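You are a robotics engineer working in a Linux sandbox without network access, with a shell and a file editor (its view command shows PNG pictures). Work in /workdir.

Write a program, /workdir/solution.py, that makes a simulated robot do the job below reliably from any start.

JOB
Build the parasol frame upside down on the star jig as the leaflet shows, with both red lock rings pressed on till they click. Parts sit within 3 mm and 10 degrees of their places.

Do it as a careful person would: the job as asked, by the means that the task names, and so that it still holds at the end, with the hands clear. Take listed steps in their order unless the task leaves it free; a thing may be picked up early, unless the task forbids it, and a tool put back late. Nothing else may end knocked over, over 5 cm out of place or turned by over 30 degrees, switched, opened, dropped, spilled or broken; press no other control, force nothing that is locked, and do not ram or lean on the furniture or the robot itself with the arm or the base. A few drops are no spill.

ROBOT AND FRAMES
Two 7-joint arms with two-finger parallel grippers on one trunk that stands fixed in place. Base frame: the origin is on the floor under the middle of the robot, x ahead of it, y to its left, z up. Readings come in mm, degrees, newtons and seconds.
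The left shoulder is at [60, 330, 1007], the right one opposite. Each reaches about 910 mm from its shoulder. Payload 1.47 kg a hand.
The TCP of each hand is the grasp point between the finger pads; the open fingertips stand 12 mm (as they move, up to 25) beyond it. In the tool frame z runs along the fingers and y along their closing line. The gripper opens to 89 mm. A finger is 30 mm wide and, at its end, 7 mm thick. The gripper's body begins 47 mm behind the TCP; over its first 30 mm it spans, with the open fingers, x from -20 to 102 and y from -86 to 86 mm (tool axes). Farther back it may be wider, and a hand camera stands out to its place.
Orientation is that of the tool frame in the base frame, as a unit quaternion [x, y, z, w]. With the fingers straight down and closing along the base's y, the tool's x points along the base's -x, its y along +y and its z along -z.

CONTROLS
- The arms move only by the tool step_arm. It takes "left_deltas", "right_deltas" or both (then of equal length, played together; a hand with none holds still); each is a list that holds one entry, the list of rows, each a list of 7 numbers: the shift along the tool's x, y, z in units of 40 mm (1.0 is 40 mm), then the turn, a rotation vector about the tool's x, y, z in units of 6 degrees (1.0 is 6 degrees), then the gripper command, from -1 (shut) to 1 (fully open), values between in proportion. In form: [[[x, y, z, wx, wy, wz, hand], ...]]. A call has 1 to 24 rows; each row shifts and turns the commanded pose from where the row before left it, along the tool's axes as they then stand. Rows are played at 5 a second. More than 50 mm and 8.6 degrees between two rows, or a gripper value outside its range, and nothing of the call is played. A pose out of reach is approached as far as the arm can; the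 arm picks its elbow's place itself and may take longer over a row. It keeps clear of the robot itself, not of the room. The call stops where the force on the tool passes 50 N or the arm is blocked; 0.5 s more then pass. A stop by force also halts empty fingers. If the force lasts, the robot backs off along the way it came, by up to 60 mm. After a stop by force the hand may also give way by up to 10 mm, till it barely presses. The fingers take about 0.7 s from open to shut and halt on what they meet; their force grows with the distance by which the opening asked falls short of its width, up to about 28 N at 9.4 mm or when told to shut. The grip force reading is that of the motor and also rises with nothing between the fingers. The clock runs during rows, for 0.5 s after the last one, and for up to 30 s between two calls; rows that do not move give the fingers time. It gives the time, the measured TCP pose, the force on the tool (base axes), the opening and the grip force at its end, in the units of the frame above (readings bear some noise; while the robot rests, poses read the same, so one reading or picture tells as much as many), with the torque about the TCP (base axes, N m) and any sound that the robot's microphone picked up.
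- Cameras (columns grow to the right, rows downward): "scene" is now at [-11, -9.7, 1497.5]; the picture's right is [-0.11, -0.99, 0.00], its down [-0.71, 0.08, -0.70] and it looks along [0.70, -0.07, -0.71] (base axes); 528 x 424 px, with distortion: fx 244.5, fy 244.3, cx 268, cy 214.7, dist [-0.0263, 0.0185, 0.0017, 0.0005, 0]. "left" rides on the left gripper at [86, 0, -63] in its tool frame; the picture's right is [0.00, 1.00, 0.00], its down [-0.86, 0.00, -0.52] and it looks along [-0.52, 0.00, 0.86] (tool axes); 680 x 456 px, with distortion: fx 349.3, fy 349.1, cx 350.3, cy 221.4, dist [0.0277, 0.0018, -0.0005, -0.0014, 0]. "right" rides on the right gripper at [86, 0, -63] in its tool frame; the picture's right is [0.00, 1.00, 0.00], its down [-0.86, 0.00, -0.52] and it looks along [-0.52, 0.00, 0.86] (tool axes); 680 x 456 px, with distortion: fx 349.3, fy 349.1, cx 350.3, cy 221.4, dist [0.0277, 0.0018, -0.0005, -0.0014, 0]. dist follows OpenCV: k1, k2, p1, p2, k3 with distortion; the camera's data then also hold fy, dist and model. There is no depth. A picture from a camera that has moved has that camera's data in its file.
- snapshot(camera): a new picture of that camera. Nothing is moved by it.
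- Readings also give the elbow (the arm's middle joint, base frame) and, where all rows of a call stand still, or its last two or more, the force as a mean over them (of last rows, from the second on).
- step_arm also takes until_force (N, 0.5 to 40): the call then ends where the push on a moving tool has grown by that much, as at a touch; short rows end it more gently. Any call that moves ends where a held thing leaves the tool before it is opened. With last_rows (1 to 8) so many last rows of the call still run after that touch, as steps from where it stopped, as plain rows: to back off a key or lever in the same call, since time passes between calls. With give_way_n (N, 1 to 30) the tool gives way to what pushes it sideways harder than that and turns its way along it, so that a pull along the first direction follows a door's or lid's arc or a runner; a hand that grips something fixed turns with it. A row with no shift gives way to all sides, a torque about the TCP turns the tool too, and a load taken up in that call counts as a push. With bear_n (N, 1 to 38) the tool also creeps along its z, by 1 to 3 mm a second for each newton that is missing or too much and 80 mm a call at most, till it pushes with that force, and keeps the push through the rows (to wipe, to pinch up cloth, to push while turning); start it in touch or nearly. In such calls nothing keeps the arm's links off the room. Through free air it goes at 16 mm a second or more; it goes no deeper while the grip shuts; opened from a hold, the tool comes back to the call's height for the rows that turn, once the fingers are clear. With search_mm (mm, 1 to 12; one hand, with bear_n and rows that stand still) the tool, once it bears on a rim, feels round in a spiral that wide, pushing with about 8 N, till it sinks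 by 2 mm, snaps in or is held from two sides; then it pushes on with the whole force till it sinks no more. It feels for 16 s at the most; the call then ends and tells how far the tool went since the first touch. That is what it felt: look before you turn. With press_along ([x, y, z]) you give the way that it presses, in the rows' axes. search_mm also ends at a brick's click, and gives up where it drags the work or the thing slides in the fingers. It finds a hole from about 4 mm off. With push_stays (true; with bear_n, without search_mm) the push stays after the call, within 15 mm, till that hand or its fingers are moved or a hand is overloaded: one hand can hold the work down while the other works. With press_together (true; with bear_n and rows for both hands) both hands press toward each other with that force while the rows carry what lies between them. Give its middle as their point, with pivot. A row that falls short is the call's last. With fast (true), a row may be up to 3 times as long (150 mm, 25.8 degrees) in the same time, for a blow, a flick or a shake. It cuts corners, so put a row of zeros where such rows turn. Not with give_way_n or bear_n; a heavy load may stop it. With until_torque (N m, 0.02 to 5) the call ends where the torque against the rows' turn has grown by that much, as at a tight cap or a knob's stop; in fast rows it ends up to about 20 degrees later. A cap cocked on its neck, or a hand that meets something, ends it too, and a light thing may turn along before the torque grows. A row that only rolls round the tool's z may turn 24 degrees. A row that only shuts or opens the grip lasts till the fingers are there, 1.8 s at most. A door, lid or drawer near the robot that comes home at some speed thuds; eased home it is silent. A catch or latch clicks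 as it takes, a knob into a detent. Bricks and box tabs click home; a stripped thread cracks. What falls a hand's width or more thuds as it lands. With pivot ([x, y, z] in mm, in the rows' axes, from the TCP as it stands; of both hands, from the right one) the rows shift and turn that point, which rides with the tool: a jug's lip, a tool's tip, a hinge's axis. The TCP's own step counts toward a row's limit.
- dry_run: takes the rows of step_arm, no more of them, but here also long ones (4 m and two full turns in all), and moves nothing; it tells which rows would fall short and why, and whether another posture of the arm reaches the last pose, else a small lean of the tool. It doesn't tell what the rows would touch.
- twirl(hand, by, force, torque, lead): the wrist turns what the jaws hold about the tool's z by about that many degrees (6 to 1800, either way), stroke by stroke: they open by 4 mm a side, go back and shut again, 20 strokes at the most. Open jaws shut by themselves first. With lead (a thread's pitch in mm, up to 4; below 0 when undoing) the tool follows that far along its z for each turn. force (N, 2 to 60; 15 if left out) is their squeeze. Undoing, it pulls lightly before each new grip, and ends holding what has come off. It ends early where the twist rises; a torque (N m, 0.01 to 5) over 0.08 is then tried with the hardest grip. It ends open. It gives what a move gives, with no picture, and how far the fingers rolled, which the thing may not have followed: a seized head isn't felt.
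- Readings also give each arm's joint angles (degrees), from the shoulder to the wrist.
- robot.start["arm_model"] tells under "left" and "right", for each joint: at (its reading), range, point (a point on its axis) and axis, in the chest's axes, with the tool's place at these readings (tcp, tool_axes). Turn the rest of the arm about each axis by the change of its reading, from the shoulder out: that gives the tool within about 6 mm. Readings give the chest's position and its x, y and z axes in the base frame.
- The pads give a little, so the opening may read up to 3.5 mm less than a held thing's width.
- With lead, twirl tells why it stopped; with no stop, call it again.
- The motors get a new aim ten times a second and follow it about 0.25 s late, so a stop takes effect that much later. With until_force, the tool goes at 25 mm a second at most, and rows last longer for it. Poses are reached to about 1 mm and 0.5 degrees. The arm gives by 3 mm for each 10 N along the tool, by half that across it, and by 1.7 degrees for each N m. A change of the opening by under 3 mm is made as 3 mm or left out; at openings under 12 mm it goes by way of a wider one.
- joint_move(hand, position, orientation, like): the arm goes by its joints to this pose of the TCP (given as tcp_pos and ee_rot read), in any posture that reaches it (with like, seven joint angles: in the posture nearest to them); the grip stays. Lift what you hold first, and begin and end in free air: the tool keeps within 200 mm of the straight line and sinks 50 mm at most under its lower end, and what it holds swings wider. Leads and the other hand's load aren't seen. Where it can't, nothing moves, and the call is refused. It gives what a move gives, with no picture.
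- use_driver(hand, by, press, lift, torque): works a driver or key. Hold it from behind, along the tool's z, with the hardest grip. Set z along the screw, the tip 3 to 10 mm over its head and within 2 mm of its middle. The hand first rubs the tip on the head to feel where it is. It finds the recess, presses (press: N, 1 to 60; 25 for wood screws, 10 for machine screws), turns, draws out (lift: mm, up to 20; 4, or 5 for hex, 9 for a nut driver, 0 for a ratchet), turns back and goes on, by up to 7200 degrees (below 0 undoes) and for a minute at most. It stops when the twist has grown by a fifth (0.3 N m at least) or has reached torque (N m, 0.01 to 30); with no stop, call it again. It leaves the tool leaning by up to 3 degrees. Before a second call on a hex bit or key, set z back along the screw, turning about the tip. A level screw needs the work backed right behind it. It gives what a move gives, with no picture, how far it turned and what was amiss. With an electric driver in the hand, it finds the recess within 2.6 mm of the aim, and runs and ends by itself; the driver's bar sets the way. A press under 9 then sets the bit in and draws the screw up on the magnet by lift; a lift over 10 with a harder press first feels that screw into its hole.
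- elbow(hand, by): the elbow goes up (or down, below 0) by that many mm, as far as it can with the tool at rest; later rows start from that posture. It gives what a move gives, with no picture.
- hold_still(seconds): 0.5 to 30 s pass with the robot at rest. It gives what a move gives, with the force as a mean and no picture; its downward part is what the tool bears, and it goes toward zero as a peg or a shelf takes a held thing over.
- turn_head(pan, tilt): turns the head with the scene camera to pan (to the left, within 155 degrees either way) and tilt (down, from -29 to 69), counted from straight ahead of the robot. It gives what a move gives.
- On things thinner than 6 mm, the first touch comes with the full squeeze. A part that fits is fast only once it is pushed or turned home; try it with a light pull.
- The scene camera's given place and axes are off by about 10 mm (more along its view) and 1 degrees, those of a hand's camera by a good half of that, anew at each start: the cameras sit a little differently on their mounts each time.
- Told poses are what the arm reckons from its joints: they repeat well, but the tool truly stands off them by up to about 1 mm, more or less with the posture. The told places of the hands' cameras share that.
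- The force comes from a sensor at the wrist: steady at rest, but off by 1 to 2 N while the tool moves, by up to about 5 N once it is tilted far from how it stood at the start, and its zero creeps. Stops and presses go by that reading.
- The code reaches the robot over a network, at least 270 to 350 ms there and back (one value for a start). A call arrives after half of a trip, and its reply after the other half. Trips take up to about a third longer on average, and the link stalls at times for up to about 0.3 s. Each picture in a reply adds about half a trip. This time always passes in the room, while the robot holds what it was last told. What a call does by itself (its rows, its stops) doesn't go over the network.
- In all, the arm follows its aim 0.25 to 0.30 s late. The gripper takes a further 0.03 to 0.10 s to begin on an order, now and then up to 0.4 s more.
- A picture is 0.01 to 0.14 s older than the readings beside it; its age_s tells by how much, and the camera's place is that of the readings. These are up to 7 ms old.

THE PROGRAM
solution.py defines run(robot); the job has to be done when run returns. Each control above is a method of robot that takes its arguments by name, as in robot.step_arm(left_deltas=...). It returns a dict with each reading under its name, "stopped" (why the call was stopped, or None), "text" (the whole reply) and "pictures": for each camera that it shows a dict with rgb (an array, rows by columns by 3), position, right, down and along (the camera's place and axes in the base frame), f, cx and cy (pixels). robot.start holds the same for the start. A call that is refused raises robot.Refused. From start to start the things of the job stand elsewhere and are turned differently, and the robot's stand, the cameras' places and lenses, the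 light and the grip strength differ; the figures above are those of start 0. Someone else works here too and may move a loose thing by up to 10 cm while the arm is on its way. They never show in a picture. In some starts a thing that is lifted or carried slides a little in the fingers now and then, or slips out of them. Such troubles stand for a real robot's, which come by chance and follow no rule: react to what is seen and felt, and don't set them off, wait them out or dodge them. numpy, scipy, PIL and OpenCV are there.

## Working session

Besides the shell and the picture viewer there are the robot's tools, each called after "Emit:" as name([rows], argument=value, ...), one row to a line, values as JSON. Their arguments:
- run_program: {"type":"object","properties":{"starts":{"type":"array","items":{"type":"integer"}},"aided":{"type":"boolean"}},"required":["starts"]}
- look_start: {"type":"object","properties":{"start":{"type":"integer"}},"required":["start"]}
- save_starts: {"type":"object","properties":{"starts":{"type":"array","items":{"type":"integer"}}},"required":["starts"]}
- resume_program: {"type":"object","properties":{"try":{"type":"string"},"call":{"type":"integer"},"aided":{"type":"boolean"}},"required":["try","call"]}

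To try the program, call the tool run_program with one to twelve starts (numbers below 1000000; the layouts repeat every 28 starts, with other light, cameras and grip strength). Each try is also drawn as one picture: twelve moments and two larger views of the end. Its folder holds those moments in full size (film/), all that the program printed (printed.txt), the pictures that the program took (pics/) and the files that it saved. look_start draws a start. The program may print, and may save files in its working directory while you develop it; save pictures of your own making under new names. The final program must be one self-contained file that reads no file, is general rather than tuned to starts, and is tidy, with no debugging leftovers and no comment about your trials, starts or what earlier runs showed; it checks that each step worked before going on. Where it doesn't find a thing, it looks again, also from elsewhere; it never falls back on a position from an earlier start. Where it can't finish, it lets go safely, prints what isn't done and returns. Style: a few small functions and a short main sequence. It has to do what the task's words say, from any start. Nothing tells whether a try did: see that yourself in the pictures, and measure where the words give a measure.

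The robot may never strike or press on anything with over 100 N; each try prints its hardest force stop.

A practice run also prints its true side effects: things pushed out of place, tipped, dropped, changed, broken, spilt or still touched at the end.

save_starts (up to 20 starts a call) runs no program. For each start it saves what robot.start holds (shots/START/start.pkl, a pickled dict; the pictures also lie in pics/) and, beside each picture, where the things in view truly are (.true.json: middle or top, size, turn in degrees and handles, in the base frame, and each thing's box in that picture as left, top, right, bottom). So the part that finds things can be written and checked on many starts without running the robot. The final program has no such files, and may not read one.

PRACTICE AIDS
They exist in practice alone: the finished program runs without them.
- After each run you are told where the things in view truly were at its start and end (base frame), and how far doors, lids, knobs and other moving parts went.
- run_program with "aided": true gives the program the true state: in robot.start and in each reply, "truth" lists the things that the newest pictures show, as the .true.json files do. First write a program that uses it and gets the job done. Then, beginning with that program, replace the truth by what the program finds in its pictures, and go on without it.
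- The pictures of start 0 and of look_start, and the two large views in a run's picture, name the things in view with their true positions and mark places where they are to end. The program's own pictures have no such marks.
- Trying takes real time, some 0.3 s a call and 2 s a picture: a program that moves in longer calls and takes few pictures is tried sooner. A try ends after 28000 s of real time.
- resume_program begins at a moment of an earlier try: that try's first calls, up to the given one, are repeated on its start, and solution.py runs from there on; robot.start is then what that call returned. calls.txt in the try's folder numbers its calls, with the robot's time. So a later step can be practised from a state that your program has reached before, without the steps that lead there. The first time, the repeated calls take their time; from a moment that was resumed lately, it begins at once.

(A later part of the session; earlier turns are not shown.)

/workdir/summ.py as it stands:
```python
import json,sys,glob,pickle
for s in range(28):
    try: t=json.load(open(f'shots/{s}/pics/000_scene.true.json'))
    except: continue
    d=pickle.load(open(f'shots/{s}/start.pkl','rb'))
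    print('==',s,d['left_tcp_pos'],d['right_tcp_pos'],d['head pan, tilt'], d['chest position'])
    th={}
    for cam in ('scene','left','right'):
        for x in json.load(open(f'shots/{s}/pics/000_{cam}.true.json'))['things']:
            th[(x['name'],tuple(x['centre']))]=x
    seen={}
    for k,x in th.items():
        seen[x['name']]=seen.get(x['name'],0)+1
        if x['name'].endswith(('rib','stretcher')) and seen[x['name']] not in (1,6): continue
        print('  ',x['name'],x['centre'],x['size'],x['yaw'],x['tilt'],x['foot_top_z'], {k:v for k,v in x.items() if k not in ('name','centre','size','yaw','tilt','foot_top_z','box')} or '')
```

```bash
cd /workdir; python3 summ.py | sed -n '/== 14/,$p'; python3 -c "
import cv2,numpy as np,pickle
for k,rng in enumerate([range(0,12),range(12,24),range(24,28)]):
    ims=[]
    for s in rng:
        im=cv2.imread(f'shots/{s}/pics/000_scene.png')[100:320,90:440]
        im=cv2.resize(im,None,fx=1.6,fy=1.6,interpolation=cv2.INTER_CUBIC)
        cv2.putText(im,str(s),(5,25),0,0.8,(0,255,255),2)
        ims.append(im)
    while len(ims)%3: ims.append(ims[0]*0)
    cv2.imwrite(f'pics/m{k}.png',np.vstack([np.hstack(ims[i:i+3]) for i in range(0,len(ims),3)]))
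"
```

```text
== 14 [279.5, 665.3, 1040.2] [390.7, -29.3, 1048.0] [5.7, 49.4] [0.3, -0.1, 1007.1]
   star jig [615.0, 85.0, 797.0] [320.0, 281.0, 114.0] -90.0 0 [740.0, 854.0] 
   wide notch [474.0, 371.0, 759.0] [33.0, 33.0, 20.0] 54.0 0 [749.0, 769.0] 
   wide runner [508.0, -299.0, 762.0] [33.0, 33.0, 36.0] -8.0 27 [738.0, 785.0] 
   curved rib [620.0, 433.0, 785.0] [153.0, 8.0, 54.0] 3.0 0 [758.0, 812.0] 
   silver stretcher [613.0, -147.0, 761.0] [86.0, 7.0, 4.0] -8.0 0 [759.0, 763.0] 
   curved rib [626.0, 303.0, 785.0] [153.0, 8.0, 54.0] 3.0 0 [758.0, 812.0] 
   silver stretcher [595.0, -276.0, 761.0] [86.0, 7.0, 4.0] -8.0 0 [759.0, 763.0] 
   red lock ring [490.0, 479.0, 744.0] [33.0, 33.0, 8.0] 114.0 0 [740.0, 748.0] 
== 15 [470.4, 356.8, 1070.0] [383.7, -77.3, 1131.2] [6.5, 48.9] [-0.1, 0.0, 1007.0]
   star jig [565.0, 35.0, 797.0] [320.0, 281.0, 114.0] -90.0 0 [740.0, 854.0] 
   wide notch [398.0, 410.0, 753.0] [33.0, 33.0, 20.0] 95.0 19 [738.0, 768.0] 
   wide runner [474.0, -370.0, 758.0] [33.0, 33.0, 36.0] 72.0 0 [740.0, 776.0] 
   curved rib [566.0, 409.0, 785.0] [153.0, 8.0, 54.0] 0.0 0 [758.0, 812.0] 
   silver stretcher [570.0, -176.0, 761.0] [86.0, 7.0, 4.0] -2.0 0 [759.0, 763.0] 
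   curved rib [567.0, 279.0, 785.0] [153.0, 8.0, 54.0] 0.0 0 [758.0, 812.0] 
   silver stretcher [564.0, -306.0, 761.0] [86.0, 7.0, 4.0] -2.0 0 [759.0, 763.0] 
   red lock ring [441.0, 303.0, 753.0] [33.0, 33.0, 8.0] -90.0 0 [749.0, 757.0] 
== 16 [387.0, 560.8, 1075.8] [353.3, -168.5, 1096.1] [-16.9, 51.0] [-0.0, -0.0, 1007.1]
   star jig [615.0, -115.0, 797.0] [320.0, 281.0, 114.0] -90.0 0 [740.0, 854.0] 
   wide notch [484.0, 228.0, 759.0] [33.0, 33.0, 20.0] -49.0 0 [749.0, 769.0] 
   wide runner [458.0, -493.0, 762.0] [33.0, 33.0, 36.0] -152.0 34 [736.0, 789.0] 
   curved rib [618.0, 230.0, 785.0] [153.0, 8.0, 54.0] 5.0 0 [758.0, 812.0] 
   silver stretcher [606.0, -351.0, 761.0] [86.0, 7.0, 4.0] 3.0 0 [759.0, 763.0] 
   curved rib [629.0, 101.0, 785.0] [153.0, 8.0, 54.0] 5.0 0 [758.0, 812.0] 
   silver stretcher [613.0, -481.0, 761.0] [86.0, 7.0, 4.0] 3.0 0 [759.0, 763.0] 
   red lock ring [461.0, 113.0, 749.0] [33.0, 33.0, 8.0] -66.0 20 [738.0, 760.0] 
== 17 [360.3, 153.6, 1137.9] [365.4, -140.0, 1078.6] [-4.6, 48.6] [0.0, -0.1, 1006.9]
   star jig [665.0, -15.0, 797.0] [320.0, 281.0, 114.0] -90.0 0 [740.0, 854.0] 
   wide notch [533.0, 326.0, 759.0] [33.0, 33.0, 20.0] -142.0 0 [749.0, 769.0] 
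   wide runner [519.0, -416.0, 758.0] [33.0, 33.0, 36.0] -54.0 0 [740.0, 776.0] 
   curved rib [680.0, 320.0, 785.0] [153.0, 8.0, 54.0] -1.0 0 [758.0, 812.0] 
   silver stretcher [628.0, -227.0, 761.0] [86.0, 7.0, 4.0] 5.0 0 [759.0, 763.0] 
   curved rib [677.0, 190.0, 785.0] [153.0, 8.0, 54.0] -1.0 0 [758.0, 812.0] 
   silver stretcher [640.0, -356.0, 761.0] [86.0, 7.0, 4.0] 5.0 0 [759.0, 763.0] 
   red lock ring [539.0, 200.0, 753.0] [33.0, 33.0, 8.0] 101.0 0 [749.0, 757.0] 
== 18 [427.8, 177.6, 1072.1] [405.9, -222.8, 1093.4] [-11.6, 48.3] [-0.0, 0.0, 1007.0]
   star jig [665.0, -115.0, 797.0] [320.0, 281.0, 114.0] -90.0 0 [740.0, 854.0] 
   wide notch [540.0, 99.0, 759.0] [33.0, 33.0, 20.0] 143.0 0 [749.0, 769.0] 
   wide runner [560.0, -466.0, 767.0] [33.0, 33.0, 36.0] -108.0 0 [749.0, 785.0] 
   curved rib [671.0, 233.0, 785.0] [153.0, 8.0, 54.0] 1.0 0 [758.0, 812.0] 
   silver stretcher [694.0, -334.0, 761.0] [86.0, 7.0, 4.0] -3.0 0 [759.0, 763.0] 
   curved rib [674.0, 103.0, 785.0] [153.0, 8.0, 54.0] 1.0 0 [758.0, 812.0] 
   silver stretcher [687.0, -464.0, 761.0] [86.0, 7.0, 4.0] -3.0 0 [759.0, 763.0] 
   red lock ring [673.0, 144.0, 753.0] [33.0, 33.0, 8.0] 47.0 0 [749.0, 757.0] 
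== 19 [401.4, 230.4, 1086.4] [390.8, -33.1, 1066.3] [10.0, 50.8] [-0.1, -0.1, 1006.9]
   star jig [565.0, 85.0, 797.0] [320.0, 281.0, 114.0] -90.0 0 [740.0, 854.0] 
   wide notch [415.0, 428.0, 756.0] [33.0, 33.0, 20.0] 106.0 38 [735.0, 778.0] 
   wide runner [438.0, -192.0, 767.0] [33.0, 33.0, 36.0] 87.0 0 [749.0, 785.0] 
   curved rib [578.0, 430.0, 785.0] [153.0, 8.0, 54.0] -4.0 0 [758.0, 812.0] 
   silver stretcher [539.0, -136.0, 761.0] [86.0, 7.0, 4.0] 3.0 0 [759.0, 763.0] 
   curved rib [568.0, 301.0, 785.0] [153.0, 8.0, 54.0] -4.0 0 [758.0, 812.0] 
   silver stretcher [546.0, -265.0, 761.0] [86.0, 7.0, 4.0] 3.0 0 [759.0, 763.0] 
   red lock ring [572.0, 320.0, 753.0] [33.0, 33.0, 8.0] 12.0 0 [749.0, 757.0] 
== 20 [433.5, 160.8, 1059.0] [344.7, -187.0, 1134.7] [-8.0, 50.0] [-0.1, 0.1, 1007.0]
   star jig [615.0, -65.0, 797.0] [320.0, 281.0, 114.0] -90.0 0 [740.0, 854.0] 
   wide notch [450.0, 261.0, 750.0] [33.0, 33.0, 20.0] -73.0 0 [740.0, 760.0] 
   wide runner [452.0, -343.0, 762.0] [33.0, 33.0, 36.0] -87.0 34 [736.0, 789.0] 
   curved rib [625.0, 290.0, 785.0] [153.0, 8.0, 54.0] 0.0 0 [758.0, 812.0] 
   silver stretcher [622.0, -295.0, 761.0] [86.0, 7.0, 4.0] -12.0 0 [759.0, 763.0] 
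   curved rib [625.0, 160.0, 785.0] [153.0, 8.0, 54.0] 0.0 0 [758.0, 812.0] 
   silver stretcher [594.0, -422.0, 761.0] [86.0, 7.0, 4.0] -12.0 0 [759.0, 763.0] 
   red lock ring [616.0, 182.0, 753.0] [33.0, 33.0, 8.0] -128.0 0 [749.0, 757.0] 
== 21 [391.3, 247.1, 1070.9] [376.2, -110.0, 1120.5] [-2.2, 51.3] [-0.0, 0.0, 1007.0]
   star jig [565.0, -15.0, 797.0] [320.0, 281.0, 114.0] -90.0 0 [740.0, 854.0] 
   wide notch [423.0, 258.0, 759.0] [33.0, 33.0, 20.0] 152.0 0 [749.0, 769.0] 
   wide runner [639.0, -420.0, 758.0] [33.0, 33.0, 36.0] 52.0 0 [740.0, 776.0] 
   curved rib [575.0, 316.0, 785.0] [153.0, 8.0, 54.0] -4.0 0 [758.0, 812.0] 
   silver stretcher [538.0, -237.0, 761.0] [86.0, 7.0, 4.0] -1.0 0 [759.0, 763.0] 
   curved rib [567.0, 187.0, 785.0] [153.0, 8.0, 54.0] -4.0 0 [758.0, 812.0] 
   silver stretcher [535.0, -367.0, 761.0] [86.0, 7.0, 4.0] -1.0 0 [759.0, 763.0] 
   red lock ring [578.0, 378.0, 744.0] [33.0, 33.0, 8.0] 63.0 0 [740.0, 748.0] 
== 22 [360.5, 151.9, 1124.6] [378.7, -100.1, 1124.4] [-2.7, 50.1] [-0.0, -0.0, 1007.1]
   star jig [615.0, -15.0, 797.0] [320.0, 281.0, 114.0] -90.0 0 [740.0, 854.0] 
   wide notch [451.0, 230.0, 750.0] [33.0, 33.0, 20.0] 123.0 0 [740.0, 760.0] 
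   wide runner [442.0, -353.0, 758.0] [33.0, 33.0, 36.0] -115.0 0 [740.0, 776.0] 
   curved rib [625.0, 340.0, 785.0] [153.0, 8.0, 54.0] 0.0 0 [758.0, 812.0] 
   silver stretcher [626.0, -235.0, 761.0] [86.0, 7.0, 4.0] 5.0 0 [759.0, 763.0] 
   curved rib [625.0, 210.0, 785.0] [153.0, 8.0, 54.0] 0.0 0 [758.0, 812.0] 
   silver stretcher [637.0, -365.0, 761.0] [86.0, 7.0, 4.0] 5.0 0 [759.0, 763.0] 
   red lock ring [620.0, 232.0, 753.0] [33.0, 33.0, 8.0] -92.0 0 [749.0, 757.0] 
== 23 [437.0, 261.3, 1048.0] [359.2, -156.3, 1134.1] [-2.3, 44.5] [0.1, -0.1, 1006.9]
   star jig [715.0, -15.0, 797.0] [320.0, 281.0, 114.0] -90.0 0 [740.0, 854.0] 
   wide notch [554.0, 275.0, 756.0] [33.0, 33.0, 20.0] -125.0 35 [735.0, 777.0] 
   wide runner [535.0, -377.0, 758.0] [33.0, 33.0, 36.0] 10.0 0 [740.0, 776.0] 
   curved rib [714.0, 325.0, 785.0] [153.0, 8.0, 54.0] 4.0 0 [758.0, 812.0] 
   silver stretcher [714.0, -240.0, 761.0] [86.0, 7.0, 4.0] 0.0 0 [759.0, 763.0] 
   curved rib [723.0, 196.0, 785.0] [153.0, 8.0, 54.0] 4.0 0 [758.0, 812.0] 
   silver stretcher [714.0, -370.0, 761.0] [86.0, 7.0, 4.0] 0.0 0 [759.0, 763.0] 
   red lock ring [713.0, 318.0, 753.0] [33.0, 33.0, 8.0] 107.0 0 [749.0, 757.0] 
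== 24 [361.7, 149.7, 1141.6] [378.8, -98.9, 1096.9] [-0.5, 49.0] [0.0, 0.1, 1007.0]
   star jig [615.0, -15.0, 797.0] [320.0, 281.0, 114.0] -90.0 0 [740.0, 854.0] 
   wide notch [463.0, 324.0, 759.0] [33.0, 33.0, 20.0] 41.0 0 [749.0, 769.0] 
   wide runner [485.0, -353.0, 762.0] [33.0, 33.0, 36.0] -106.0 30 [736.0, 789.0] 
   curved rib [615.0, 358.0, 785.0] [153.0, 8.0, 54.0] 4.0 0 [758.0, 812.0] 
   silver stretcher [633.0, -237.0, 761.0] [86.0, 7.0, 4.0] 4.0 0 [759.0, 763.0] 
   curved rib [625.0, 229.0, 785.0] [153.0, 8.0, 54.0] 4.0 0 [758.0, 812.0] 
   silver stretcher [643.0, -366.0, 761.0] [86.0, 7.0, 4.0] 4.0 0 [759.0, 763.0] 
   red lock ring [461.0, 263.0, 750.0] [33.0, 33.0, 8.0] -56.0 25 [737.0, 764.0] 
== 25 [432.3, 283.1, 1035.2] [374.9, -113.2, 1104.1] [-4.9, 48.4] [0.0, 0.0, 1007.0]
   star jig [615.0, -15.0, 797.0] [320.0, 281.0, 114.0] -90.0 0 [740.0, 854.0] 
   wide notch [451.0, 236.0, 750.0] [33.0, 33.0, 20.0] 180.0 0 [740.0, 760.0] 
   wide runner [539.0, -413.0, 758.0] [33.0, 33.0, 36.0] 107.0 0 [740.0, 776.0] 
   curved rib [625.0, 340.0, 785.0] [153.0, 8.0, 54.0] 0.0 0 [758.0, 812.0] 
   silver stretcher [654.0, -220.0, 761.0] [86.0, 7.0, 4.0] -3.0 0 [759.0, 763.0] 
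   curved rib [625.0, 210.0, 785.0] [153.0, 8.0, 54.0] 0.0 0 [758.0, 812.0] 
   silver stretcher [648.0, -350.0, 761.0] [86.0, 7.0, 4.0] -3.0 0 [759.0, 763.0] 
   red lock ring [458.0, 373.0, 744.0] [33.0, 33.0, 8.0] 43.0 0 [740.0, 748.0] 
== 26 [386.5, 254.5, 1114.5] [385.0, -71.7, 1115.0] [-0.7, 49.4] [0.1, 0.1, 1007.0]
   star jig [565.0, 35.0, 797.0] [320.0, 281.0, 114.0] -90.0 0 [740.0, 854.0] 
   wide notch [402.0, 372.0, 752.0] [33.0, 33.0, 20.0] -157.0 16 [737.0, 768.0] 
   wide runner [432.0, -374.0, 758.0] [33.0, 33.0, 36.0] -99.0 0 [740.0, 776.0] 
   curved rib [575.0, 390.0, 785.0] [153.0, 8.0, 54.0] 0.0 0 [758.0, 812.0] 
   silver stretcher [570.0, -177.0, 761.0] [86.0, 7.0, 4.0] 5.0 0 [759.0, 763.0] 
   curved rib [575.0, 260.0, 785.0] [153.0, 8.0, 54.0] 0.0 0 [758.0, 812.0] 
   silver stretcher [580.0, -307.0, 761.0] [86.0, 7.0, 4.0] 5.0 0 [759.0, 763.0] 
   red lock ring [447.0, 262.0, 753.0] [33.0, 33.0, 8.0] 75.0 0 [749.0, 757.0] 
== 27 [295.2, 653.6, 1132.2] [388.9, -45.8, 1098.5] [-0.6, 49.6] [0.0, 0.1, 1007.1]
   star jig [665.0, 85.0, 797.0] [320.0, 281.0, 114.0] -90.0 0 [740.0, 854.0] 
   wide notch [502.0, 419.0, 750.0] [33.0, 33.0, 20.0] 154.0 0 [740.0, 760.0] 
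   wide runner [523.0, -321.0, 758.0] [33.0, 33.0, 36.0] 30.0 0 [740.0, 776.0] 
   curved rib [681.0, 433.0, 785.0] [153.0, 8.0, 54.0] 1.0 0 [758.0, 812.0] 
   silver stretcher [714.0, -133.0, 761.0] [86.0, 7.0, 4.0] 13.0 0 [759.0, 763.0] 
   curved rib [682.0, 303.0, 785.0] [153.0, 8.0, 54.0] 1.0 0 [758.0, 812.0] 
   silver stretcher [742.0, -260.0, 761.0] [86.0, 7.0, 4.0] 13.0 0 [759.0, 763.0] 
   red lock ring [520.0, 334.0, 750.0] [33.0, 33.0, 8.0] 26.0 24 [738.0, 763.0] 
```

View /workdir/pics/m0.png

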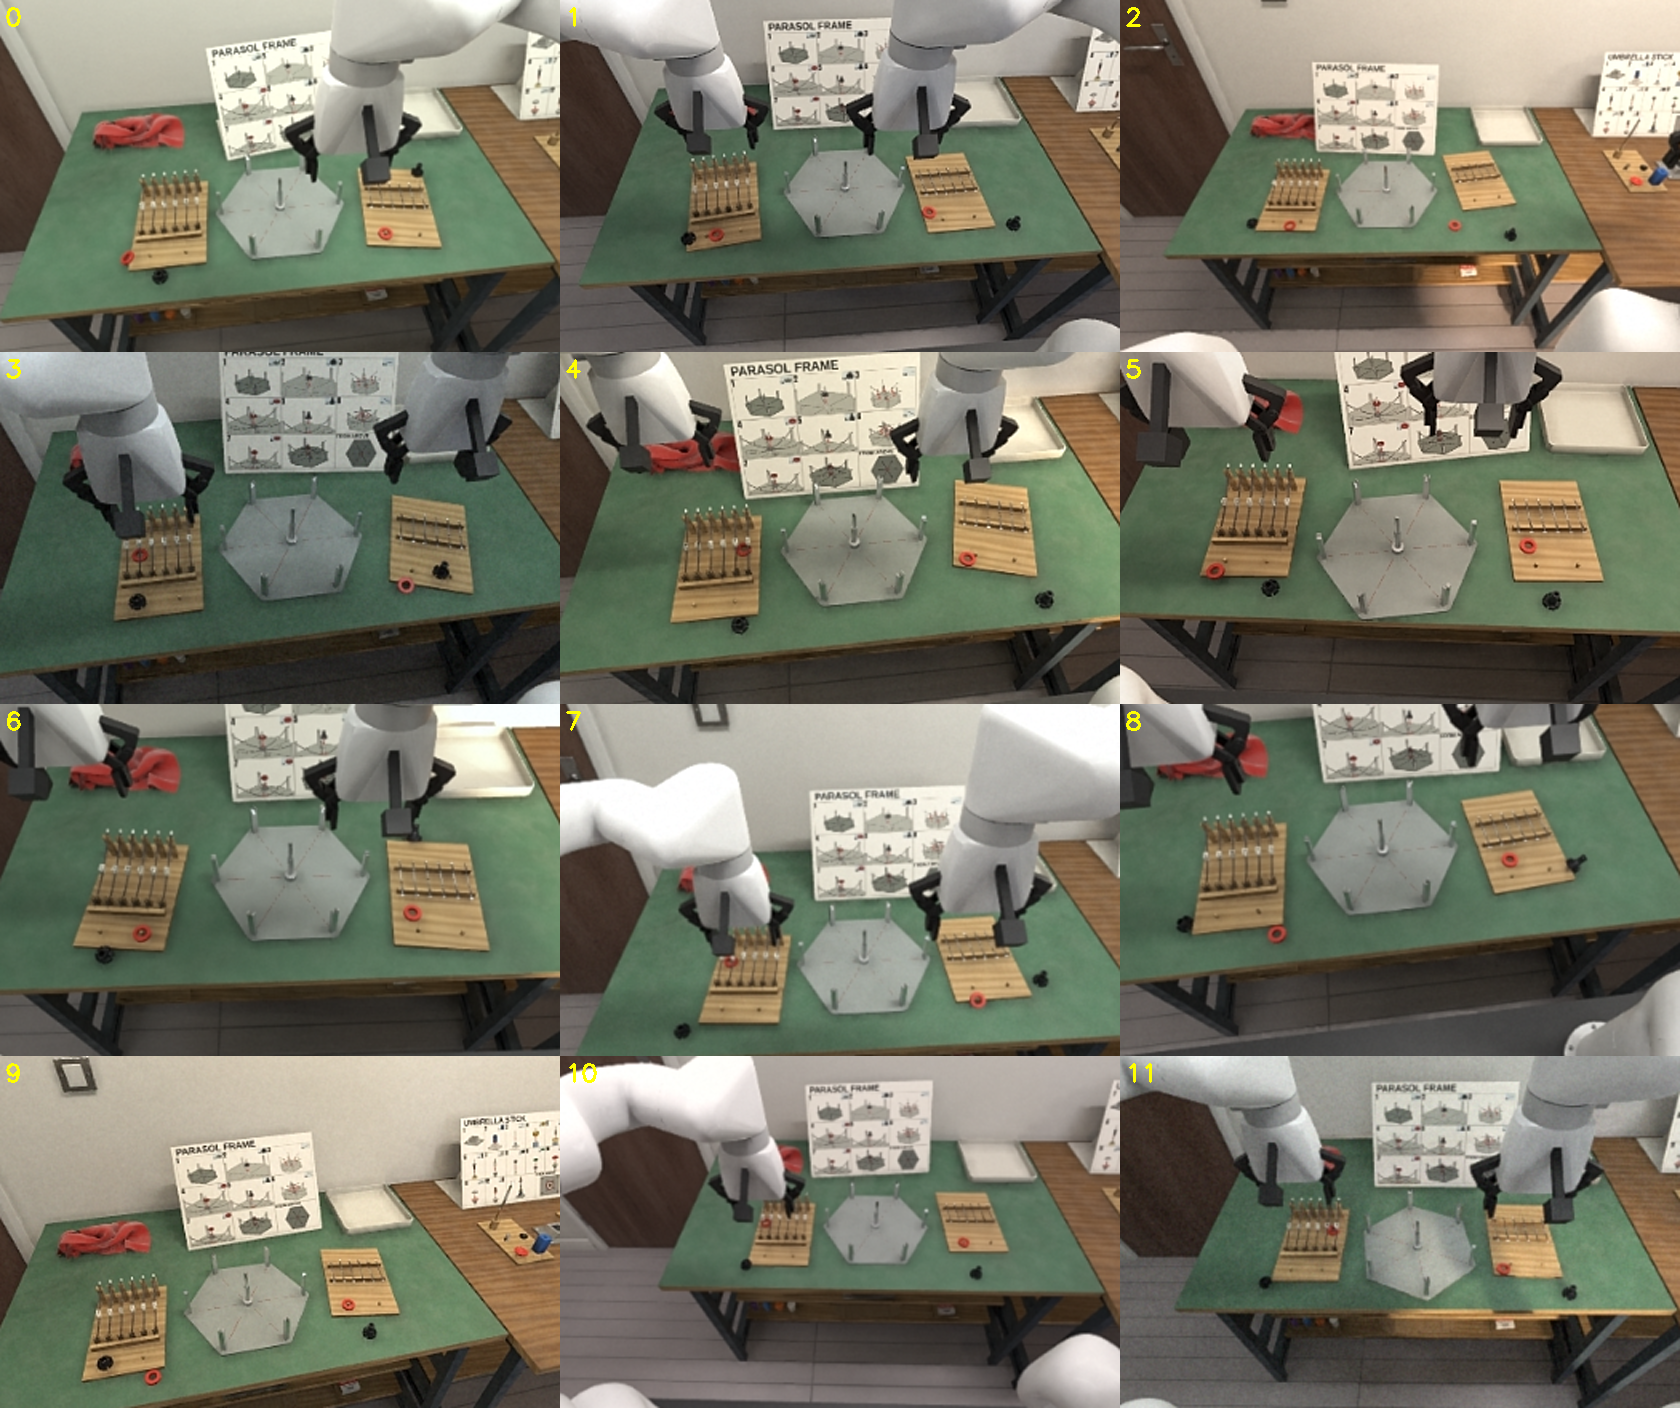

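```bash
cd /workdir; cat > lib0.py <<'E'
import numpy as np, cv2, json, pickle
from scipy.spatial.transform import Rotation as Rot
def pose(r,h): return np.array(r[h+'_tcp_pos'],float), Rot.from_quat(r[h+'_ee_rot']).as_matrix()
R0=np.diag([-1.,1,-1])
def Rz(a): return Rot.from_euler('z',a,degrees=True).as_matrix()
def Ry(a): return Rot.from_euler('y',a,degrees=True).as_matrix()
def Rx(a): return Rot.from_euler('x',a,degrees=True).as_matrix()
class Bot:
    def __init__(s,robot):
        s.robot=robot; s.r=robot.start; s.g={'left':1.,'right':1.}; s.n=0
    def rows(s,p0,Ra,p1,Rb,g,step=45,ang=8):
        rv=Rot.from_matrix(Ra.T@Rb).as_rotvec()
        n=int(max(1,np.ceil(np.linalg.norm(p1-p0)/step),np.ceil(np.degrees(np.linalg.norm(rv))/ang)))
        out=[];R=Ra
        for i in range(n):
            out.append(list(R.T@(p1-p0)/n/40)+list(np.degrees(rv)/n/6)+[g])
            R=R@Rot.from_rotvec(rv/n).as_matrix()
        return [[float(x) for x in r] for r in out]
    def move(s,h,p,R=None,g=None,step=45,ang=8,**kw):
        p0,Ra=pose(s.r,h)
        if R is None: R=Ra
        if g is not None: s.g[h]=g
        rows=s.rows(p0,Ra,np.array(p,float),R,s.g[h],step,ang)
        for i in range(0,len(rows),24):
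            s.r=s.robot.step_arm(**{h+'_deltas':[rows[i:i+24]]},**kw)
            if s.r['stopped']: print('stopped',s.r['stopped']); break
        p1,R1=pose(s.r,h)
        print(h,'at',p1,'err',np.round(p1-p,1),round(np.degrees(Rot.from_matrix(R1.T@R).magnitude()),2),'F',s.r[h+'_ft_force'],'w',s.r[h+'_width'],'pics',list(s.r.get('pictures',{})))
        return s.r
    def jm(s,h,p,R,**kw):
        s.r=s.robot.joint_move(hand=h,position=[float(x) for x in p],orientation=[float(x) for x in Rot.from_matrix(R).as_quat()],**kw)
        return s.r
    def snap(s,cam,name):
        r=s.robot.snapshot(camera=cam)
        pic=r['pictures'][cam]
        cv2.imwrite(name+'.png',pic['rgb'][:,:,::-1])
        pickle.dump((pic,r.get('truth')),open(name+'.pkl','wb'))
        return pic
CAMP=np.array([86,0,-63.]); CAMA=np.array([-0.5186,0,0.855])
def view(target,R,d):
    """TCP place so that the camera looks at the target from distance d"""
    return np.array(target,float)-R@(CAMP+CAMA*d)
E
cat > solution.py <<'E'
import sys; sys.path.insert(0,'/workdir')
from lib0 import *
def run(robot):
    b=Bot(robot)
    print(robot.start.get('truth'))
    R=Ry(-25)@R0
    b.move('right',[650,-65,960],R); print(b.r['text'])
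    b.snap('right','leaf0')
    b.move('right',[740,-65,930],R); b.snap('right','leaf1')
    b.snap('scene','sc')
E
```

```text
(no output)
```

Emit:
run_program(starts=[0], aided=true)

```text
start 0: the program ran to its end; ended at 6 s after 5 calls; force stops 0; side effects: none; picture: runs/004_start0/film.png
truly, at the start (base frame, mm): star jig middle [615.0, -65.0, 797.0], turned -90.0 degrees; wide notch middle [452.0, 213.0, 750.0], turned 8.0 degrees; wide runner middle [688.0, -441.0, 767.0], turned 123.0 degrees; curved rib middle [630.0, 266.0, 785.0], turned 1.0 degrees; silver stretcher middle [621.0, -293.0, 761.0], turned -9.0 degrees; curved rib middle [631.0, 240.0, 785.0], turned 1.0 degrees; silver stretcher middle [617.0, -318.0, 761.0], turned -9.0 degrees; curved rib middle [631.0, 214.0, 785.0], turned 1.0 degrees; silver stretcher middle [613.0, -344.0, 761.0], turned -9.0 degrees; curved rib middle [631.0, 188.0, 785.0], turned 1.0 degrees; silver stretcher middle [609.0, -370.0, 761.0], turned -9.0 degrees; curved rib middle [631.0, 162.0, 785.0], turned 1.0 degrees; silver stretcher middle [605.0, -395.0, 761.0], turned -9.0 degrees; curved rib middle [632.0, 136.0, 785.0], turned 1.0 degrees; silver stretcher middle [601.0, -421.0, 761.0], turned -9.0 degrees; red lock ring middle [505.0, 289.0, 751.0], turned 98.0 degrees
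truly, at the end (base frame, mm): star jig middle [615.0, -65.0, 797.0], turned -90.0 degrees; wide notch middle [452.0, 213.0, 750.0], turned 8.0 degrees; curved rib middle [630.0, 266.0, 785.0], turned 1.0 degrees; curved rib middle [631.0, 240.0, 785.0], turned 1.0 degrees; curved rib middle [631.0, 214.0, 785.0], turned 1.0 degrees; curved rib middle [631.0, 188.0, 785.0], turned 1.0 degrees; curved rib middle [631.0, 162.0, 785.0], turned 1.0 degrees; curved rib middle [632.0, 136.0, 785.0], turned 1.0 degrees; red lock ring middle [505.0, 289.0, 751.0], turned 98.0 degrees; red lock ring middle [505.0, -300.0, 753.0], turned -99.0 degrees; parasol leaflet middle [936.0, -126.0, 873.0], turned -80.0 degrees; curved rib holder middle [601.0, 201.0, 775.0], turned -89.0 degrees; stretcher holder middle [592.0, -354.0, 752.0], turned -99.0 degrees
e': 'curved rib', 'centre': [631.0, 240.0, 785.0], 'size': [153.0, 8.0, 54.0], 'yaw': 1.0, 'tilt': 0, 'foot_top_z': [758.0, 812.0]}, {'name': 'silver stretcher', 'centre': [617.0, -318.0, 761.0], 'size': [86.0, 7.0, 4.0], 'yaw': -9.0, 'tilt': 0, 'foot_top_z': [759.0, 763.0]}, {'name': 'curved rib', 'centre': [631.0, 214.0, 785.0], 'size': [153.0, 8.0, 54.0], 'yaw': 1.0, 'tilt': 0, 'foot_top_z': [758.0, 812.0]}, {'name': 'silver stretcher', 'centre': [613.0, -344.0, 761.0], 'size': [86.0, 7.0, 4.0], 'yaw': -9.0, 'tilt': 0, 'foot_top_z': [759.0, 763.0]}, {'name': 'curved rib', 'centre': [631.0, 188.0, 785.0], 'size': [153.0, 8.0, 54.0], 'yaw': 1.0, 'tilt': 0, 'foot_top_z': [758.0, 812.0]}, {'name': 'silver stretcher', 'centre': [609.0, -370.0, 761.0], 'size': [86.0, 7.0, 4.0], 'yaw': -9.0, 'tilt': 0, 'foot_top_z': [759.0, 763.0]}, {'name': 'curved rib', 'centre': [631.0, 162.0, 785.0], 'size': [153.0, 8.0, 54.0], 'yaw': 1.0,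 'tilt': 0, 'foot_top_z': [758.0, 812.0]}, {'name': 'silver stretcher', 'centre': [605.0, -395.0, 761.0], 'size': [86.0, 7.0, 4.0], 'yaw': -9.0, 'tilt': 0, 'foot_top_z': [759.0, 763.0]}, {'name': 'curved rib', 'centre': [632.0, 136.0, 785.0], 'size': [153.0, 8.0, 54.0], 'yaw': 1.0, 'tilt': 0, 'foot_top_z': [758.0, 812.0]}, {'name': 'silver stretcher', 'centre': [601.0, -421.0, 761.0], 'size': [86.0, 7.0, 4.0], 'yaw': -9.0, 'tilt': 0, 'foot_top_z': [759.0, 763.0]}, {'name': 'red lock ring', 'centre': [505.0, 289.0, 751.0], 'size': [33.0, 33.0, 8.0], 'yaw': 98.0, 'tilt': 28, 'foot_top_z': [739.0, 763.0]}]
right at [650.4 -65.4 959.3] err [ 0.4 -0.4 -0.7] 0.29 F [0.0, 0.3, -0.1] w 88.8 pics []
clock: 2.5
left_tcp_pos: [446.0, 672.7, 1014.9]
left_ee_rot: [0.0, 1.0, 0.0, 0.0]
left_ft_force: [-0.3, 0.0, 0.1]
left_torque: [0.0, -0.04, 0.0]
left_width: 88.8
left_finger_force: 0.1
left_joint angles: [-29.4, 7.6, -13.0, 100.0, 1.8, 72.5, 137.1]
left_elbow: [132.2, 384.2, 1291.0]
right_tcp_pos: [650.4, -65.4, 959.3]
right_ee_rot: [0.0, 0.977, -0.002, 0.215]
right_ft_force: [0.0, 0.3, -0.1]
right_torque: [-0.03, 0.0, -0.01]
right_width: 88.8
right_finger_force: 0.2
right_joint angles: [50.2, 21.9, -26.6, 100.8, -2.6, 37.2, -151.1]
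right_elbow: [176.0, -228.0, 1260.9]
right joints allow a turn about the tool's z of: [360.0, -30.0]
chest position: [0.0, 0.1, 1007.0]
chest axes: [[1.0, 0.0001, 0.0], [-0.0001, 1.0, 0.0], [0.0, 0.0, 1.0]]
head pan, tilt: [-6.1, 45.6]
right at [739.9 -64.9 931.5] err [-0.1  0.1  1.5] 0.29 F [-0.5, 0.0, 0.2] w 88.8 pics []
```

```bash
cd /workdir; ls -R runs/004_start0; cat runs/004_start0/calls.txt; cd runs/004_start0; python3 -c "
import cv2,glob
for n in ('leaf0','leaf1'):
    f=glob.glob('**/'+n+'.png',recursive=True)[0]
    im=cv2.imread(f)[::-1,::-1]
    cv2.imwrite('/workdir/pics/'+n+'.png',cv2.resize(im,None,fx=2,fy=2,interpolation=cv2.INTER_CUBIC))
"
```

```text
runs/004_start0:
calls.txt
film
film.png
leaf0.pkl
leaf0.png
leaf1.pkl
leaf1.png
pics
printed.txt
sc.pkl
sc.png
solution.py

runs/004_start0/film:
00_0s.png
01_0s.png
02_5s.png
03_5s.png
04_5s.png
05_5s.png
06_6s.png
07_6s.png
08_6s.png
09_6s.png
10_6s.png
11_6s.png

runs/004_start0/pics:
000_left.json
000_left.png
000_right.json
000_right.png
000_scene.json
000_scene.png
002_right.json
002_right.png
005_right.json
005_right.png
006_scene.json
006_scene.png
1 2.5 s step_arm
2 2.8 s snapshot
3 5.2 s step_arm
4 5.5 s snapshot
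5 5.9 s snapshot
```

View /workdir/pics/leaf1.png

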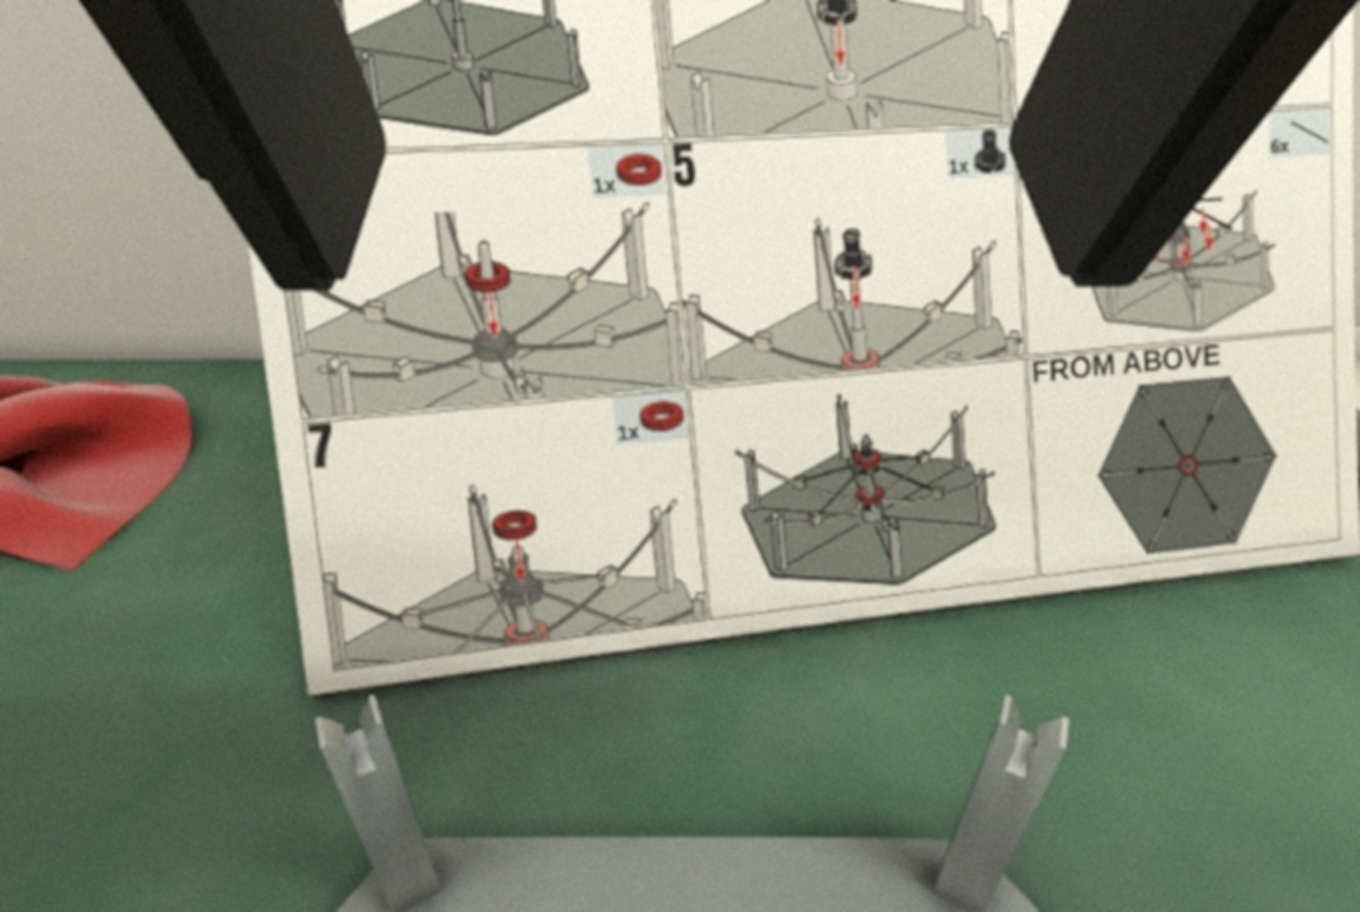

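View /workdir/runs/004_start0/film.png

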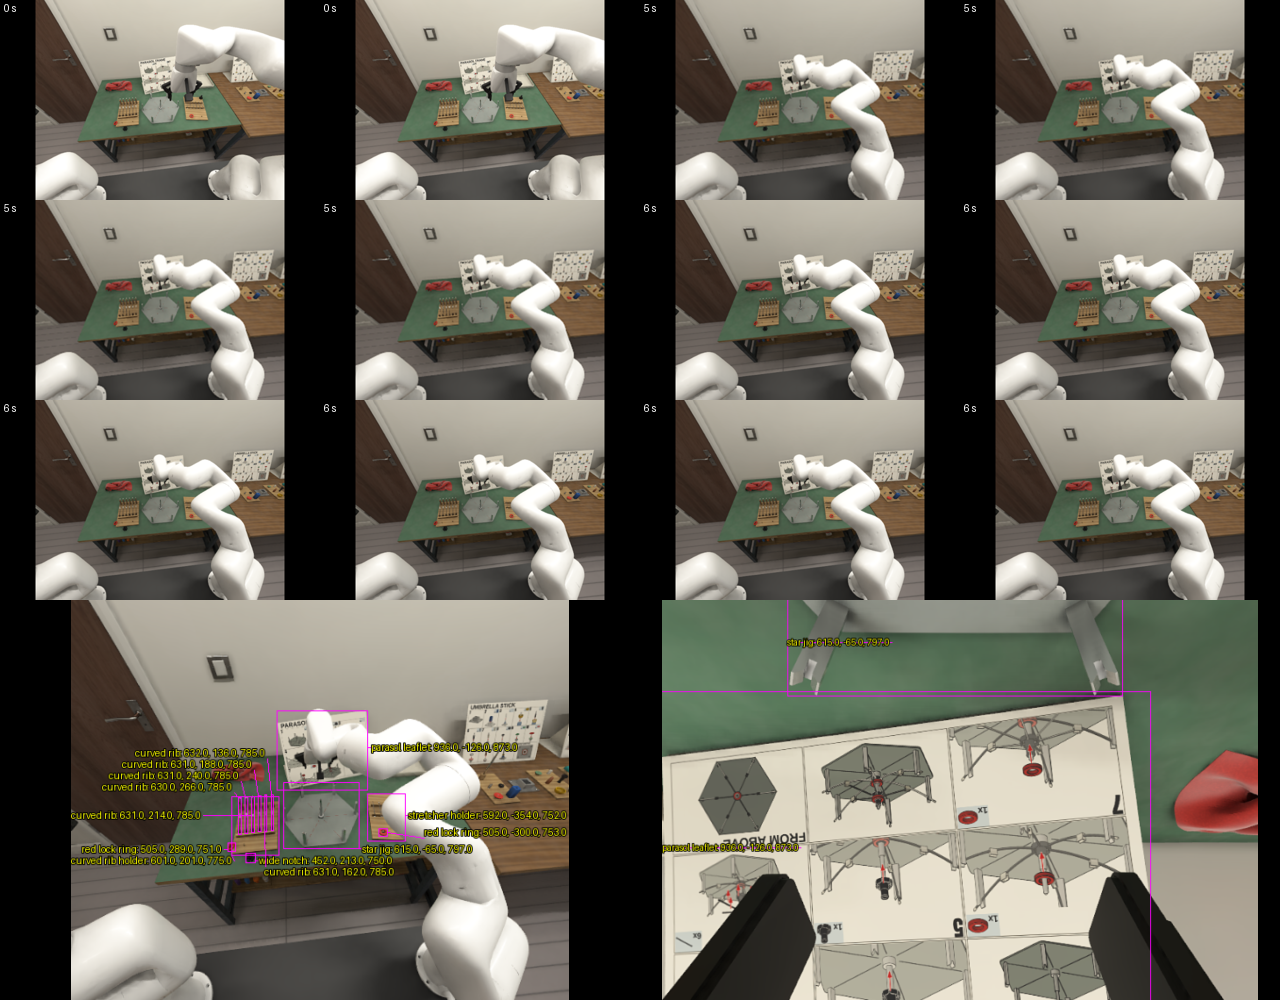

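```bash
cd /workdir; cat > solution.py <<'E'
import sys; sys.path.insert(0,'/workdir')
from lib0 import *
def run(robot):
    b=Bot(robot)
    R=Ry(-30)@R0
    b.move('right',[650,-65,1000],R)
    for i,t in enumerate([[955,-120,935],[965,-215,925],[935,-215,860],[915,-130,800]]):
        b.move('right',view(t,R,170),R); b.snap('right',f'leaf{i}')
    b.move('right',[650,-65,1000],R)
    b.move('right',view([615,-65,780],R0,230),R0); b.snap('right','jig0')
    b.move('right',view([615,-65,790],R0,170),R0); b.snap('right','jig1')
    b.move('right',[500,-350,950],R0)
    b.move('right',view([610,-357,760],R0,170),R0); b.snap('right','str0')
    b.move('right',view([610,-357,760],R0,130),R0); b.snap('right','str1')
    b.move('right',view([688,-441,767],R0,135),R0); b.snap('right','run0')
    b.move('right',view([505,-300,753],R0,130),R0); b.snap('right','ring0')
    b.move('left',[450,220,950],R0)
    b.move('left',view([452,213,750],R0,125),R0); b.snap('left','notch0')
    b.move('left',view([505,289,751],R0,125),R0); b.snap('left','ring1')
    b.move('left',view([630,200,780],R0,200),R0); b.snap('left','rib0')
    b.move('left',view([590,200,770],R0,160),R0); b.snap('left','rib1')
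    b.move('left',[600,280,950],R0)
    R=Rz(-90)@Ry(-25)@R0
    b.move('left',view([630,266,785],R,220),R); b.snap('left','rib2')
    R=Rz(-90)@Ry(-35)@R0
    b.move('left',view([630,266,785],R,160),R); b.snap('left','rib3')
E
cat > up.py <<'E'
import cv2,sys,numpy as np
# usage: up.py out scale files[:x0,y0,x1,y1]...   (pictures are turned by 180 deg unless NOFLIP)
import os
out=sys.argv[1]; sc=float(sys.argv[2]); ims=[]
for a in sys.argv[3:]:
    f,_,c=a.partition(':')
    im=cv2.imread(f)
    if c:
        x0,y0,x1,y1=map(int,c.split(',')); im=im[y0:y1,x0:x1]
    if os.environ.get('FLIP'): im=im[::-1,::-1]
    g=float(os.environ.get('GAM',1))
    if g!=1: im=(255*(im/255.)**g).astype(np.uint8)
    im=cv2.resize(im,None,fx=sc,fy=sc,interpolation=cv2.INTER_CUBIC)
    cv2.putText(im,os.path.basename(f)[:-4],(5,18),0,0.6,(0,255,255),1)
    ims.append(im)
H=max(i.shape[0] for i in ims);W=max(i.shape[1] for i in ims)
ims=[np.pad(i,((0,H-i.shape[0]),(0,W-i.shape[1]),(0,0))) for i in ims]
n=min(len(ims),int(os.environ.get('COLS',max(1,2000//W))))
while len(ims)%n: ims.append(ims[0]*0)
cv2.imwrite('/workdir/pics/'+out+'.png',np.vstack([np.hstack(ims[i:i+n]) for i in range(0,len(ims),n)]))
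E
```

```text
(no output)
```

Emit:
run_program(starts=[0], aided=true)

```text
start 0: the program ran to its end; ended at 50 s after 37 calls; force stops 0; side effects: none; picture: runs/005_start0/film.png
truly, at the start (base frame, mm): star jig middle [615.0, -65.0, 797.0], turned -90.0 degrees; wide notch middle [452.0, 213.0, 750.0], turned 8.0 degrees; wide runner middle [688.0, -441.0, 767.0], turned 123.0 degrees; curved rib middle [630.0, 266.0, 785.0], turned 1.0 degrees; silver stretcher middle [621.0, -293.0, 761.0], turned -9.0 degrees; curved rib middle [631.0, 240.0, 785.0], turned 1.0 degrees; silver stretcher middle [617.0, -318.0, 761.0], turned -9.0 degrees; curved rib middle [631.0, 214.0, 785.0], turned 1.0 degrees; silver stretcher middle [613.0, -344.0, 761.0], turned -9.0 degrees; curved rib middle [631.0, 188.0, 785.0], turned 1.0 degrees; silver stretcher middle [609.0, -370.0, 761.0], turned -9.0 degrees; curved rib middle [631.0, 162.0, 785.0], turned 1.0 degrees; silver stretcher middle [605.0, -395.0, 761.0], turned -9.0 degrees; curved rib middle [632.0, 136.0, 785.0], turned 1.0 degrees; silver stretcher middle [601.0, -421.0, 761.0], turned -9.0 degrees; red lock ring middle [505.0, 289.0, 751.0], turned 98.0 degrees
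truly, at the end (base frame, mm): star jig middle [615.0, -65.0, 797.0], turned -90.0 degrees; wide notch middle [452.0, 213.0, 750.0], turned 8.0 degrees; wide runner middle [688.0, -441.0, 767.0], turned 123.0 degrees; curved rib middle [630.0, 266.0, 785.0], turned 1.0 degrees; silver stretcher middle [621.0, -293.0, 761.0], turned -9.0 degrees; curved rib middle [631.0, 240.0, 785.0], turned 1.0 degrees; silver stretcher middle [617.0, -318.0, 761.0], turned -9.0 degrees; curved rib middle [631.0, 214.0, 785.0], turned 1.0 degrees; silver stretcher middle [613.0, -344.0, 761.0], turned -9.0 degrees; curved rib middle [631.0, 188.0, 785.0], turned 1.0 degrees; silver stretcher middle [609.0, -370.0, 761.0], turned -9.0 degrees; curved rib middle [631.0, 162.0, 785.0], turned 1.0 degrees; curved rib middle [632.0, 136.0, 785.0], turned 1.0 degrees; silver stretcher middle [601.0, -421.0, 761.0], turned -9.0 degrees; red lock ring middle [505.0, 289.0, 751.0], turned 98.0 degrees; red lock ring middle [505.0, -300.0, 753.0], turned -99.0 degrees
right at [ 650.7  -65.3 1000.3] err [ 0.7 -0.3  0.3] 0.38 F [-0.2, -0.1, 0.7] w 88.8 pics []
right at [ 838.6 -105.5 1003.7] err [-73.4  14.5  -1.5] 0.29 F [0.3, 0.0, 1.0] w 88.8 pics []
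right at [ 840.  -109.  1004.2] err [-82. 106.   9.] 0.29 F [-0.4, 0.0, -0.1] w 88.8 pics []
right at [ 868.4 -170.6  959.9] err [-23.6  44.4  29.7] 0.29 F [0.0, -0.5, 0.1] w 88.8 pics []
right at [ 869.9 -130.7  869.9] err [-2.1 -0.7 -0.3] 0.51 F [-0.1, -0.2, -0.1] w 88.8 pics []
right at [ 653.5  -64.4 1001.1] err [3.5 0.6 1.1] 0.36 F [0.0, 0.0, 0.3] w 88.8 pics []
right at [581.4 -64.5 914.2] err [-0.3  0.5  0.6] 0.43 F [0.4, -0.3, 0.5] w 88.8 pics []
right at [612.6 -65.7 872.3] err [-0.2 -0.7 -0.1] 0.34 F [0.1, -0.1, -0.1] w 88.8 pics []
right at [ 499.5 -347.3  950.9] err [-0.5  2.7  0.9] 0.43 F [0.1, -0.2, -0.1] w 88.8 pics []
right at [ 607.6 -359.7  843.3] err [-0.2 -2.7  0.9] 0.16 F [-0.2, 0.0, -0.1] w 88.8 pics []
right at [ 628.7 -355.2  808.5] err [0.1 1.8 0.4] 0.26 F [-0.3, 0.5, -0.7] w 88.8 pics []
right at [ 703.8 -441.8  819.6] err [-0.2 -0.8  0.2] 0.38 F [0.0, 0.1, 0.3] w 88.8 pics []
right at [ 524.8 -299.6  801.3] err [1.2 0.4 0.1] 0.28 F [0.2, -0.3, -0.4] w 88.8 pics []
left at [449.8 221.5 949.7] err [-0.2  1.5 -0.3] 0.28 F [-0.7, 0.3, 0.2] w 88.8 pics []
left at [472.8 211.1 794.3] err [-0.4 -1.9  0.4] 0.23 F [-0.4, 0.0, 0.0] w 88.8 pics []
left at [526.4 289.1 795. ] err [0.2 0.1 0.1] 0.58 F [-0.2, -0.3, 0.1] w 88.8 pics []
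left at [612.3 200.3 887.8] err [ 0.   0.3 -0.2] 0.28 F [0.2, -0.1, 0.4] w 88.8 pics []
left at [593.4 200.2 844. ] err [0.4 0.2 0.2] 0.16 F [-0.1, 0.2, 0.8] w 88.8 pics []
left at [599.6 280.4 949.7] err [-0.4  0.4 -0.3] 0.46 F [-0.5, 0.0, 0.4] w 88.8 pics []
left at [630.6 343.9 886.5] err [ 0.6 -0.4 -0. ] 0.28 F [-0.5, 0.1, 0.9] w 88.8 pics []
left at [630.6 306.9 847.5] err [0.6 1.  0.3] 0.68 F [-0.6, 0.6, 0.9] w 88.8 pics []
```

```bash
cd /workdir/runs/005_start0; FLIP=1 COLS=2 python3 ../../up.py a 1.4 leaf0.png leaf1.png leaf2.png leaf3.png;  FLIP=1 COLS=2 python3 ../../up.py b 1.4 jig0.png jig1.png str0.png str1.png; FLIP=1 COLS=2 python3 ../../up.py c 1.4 rib0.png rib1.png rib2.png rib3.png; GAM=0.6 FLIP=1 COLS=2 python3 ../../up.py d 3 run0.png:200,100,500,340 ring0.png:200,100,500,340 notch0.png:200,100,500,340 ring1.png:200,100,500,340
```

```text
(no output)
```

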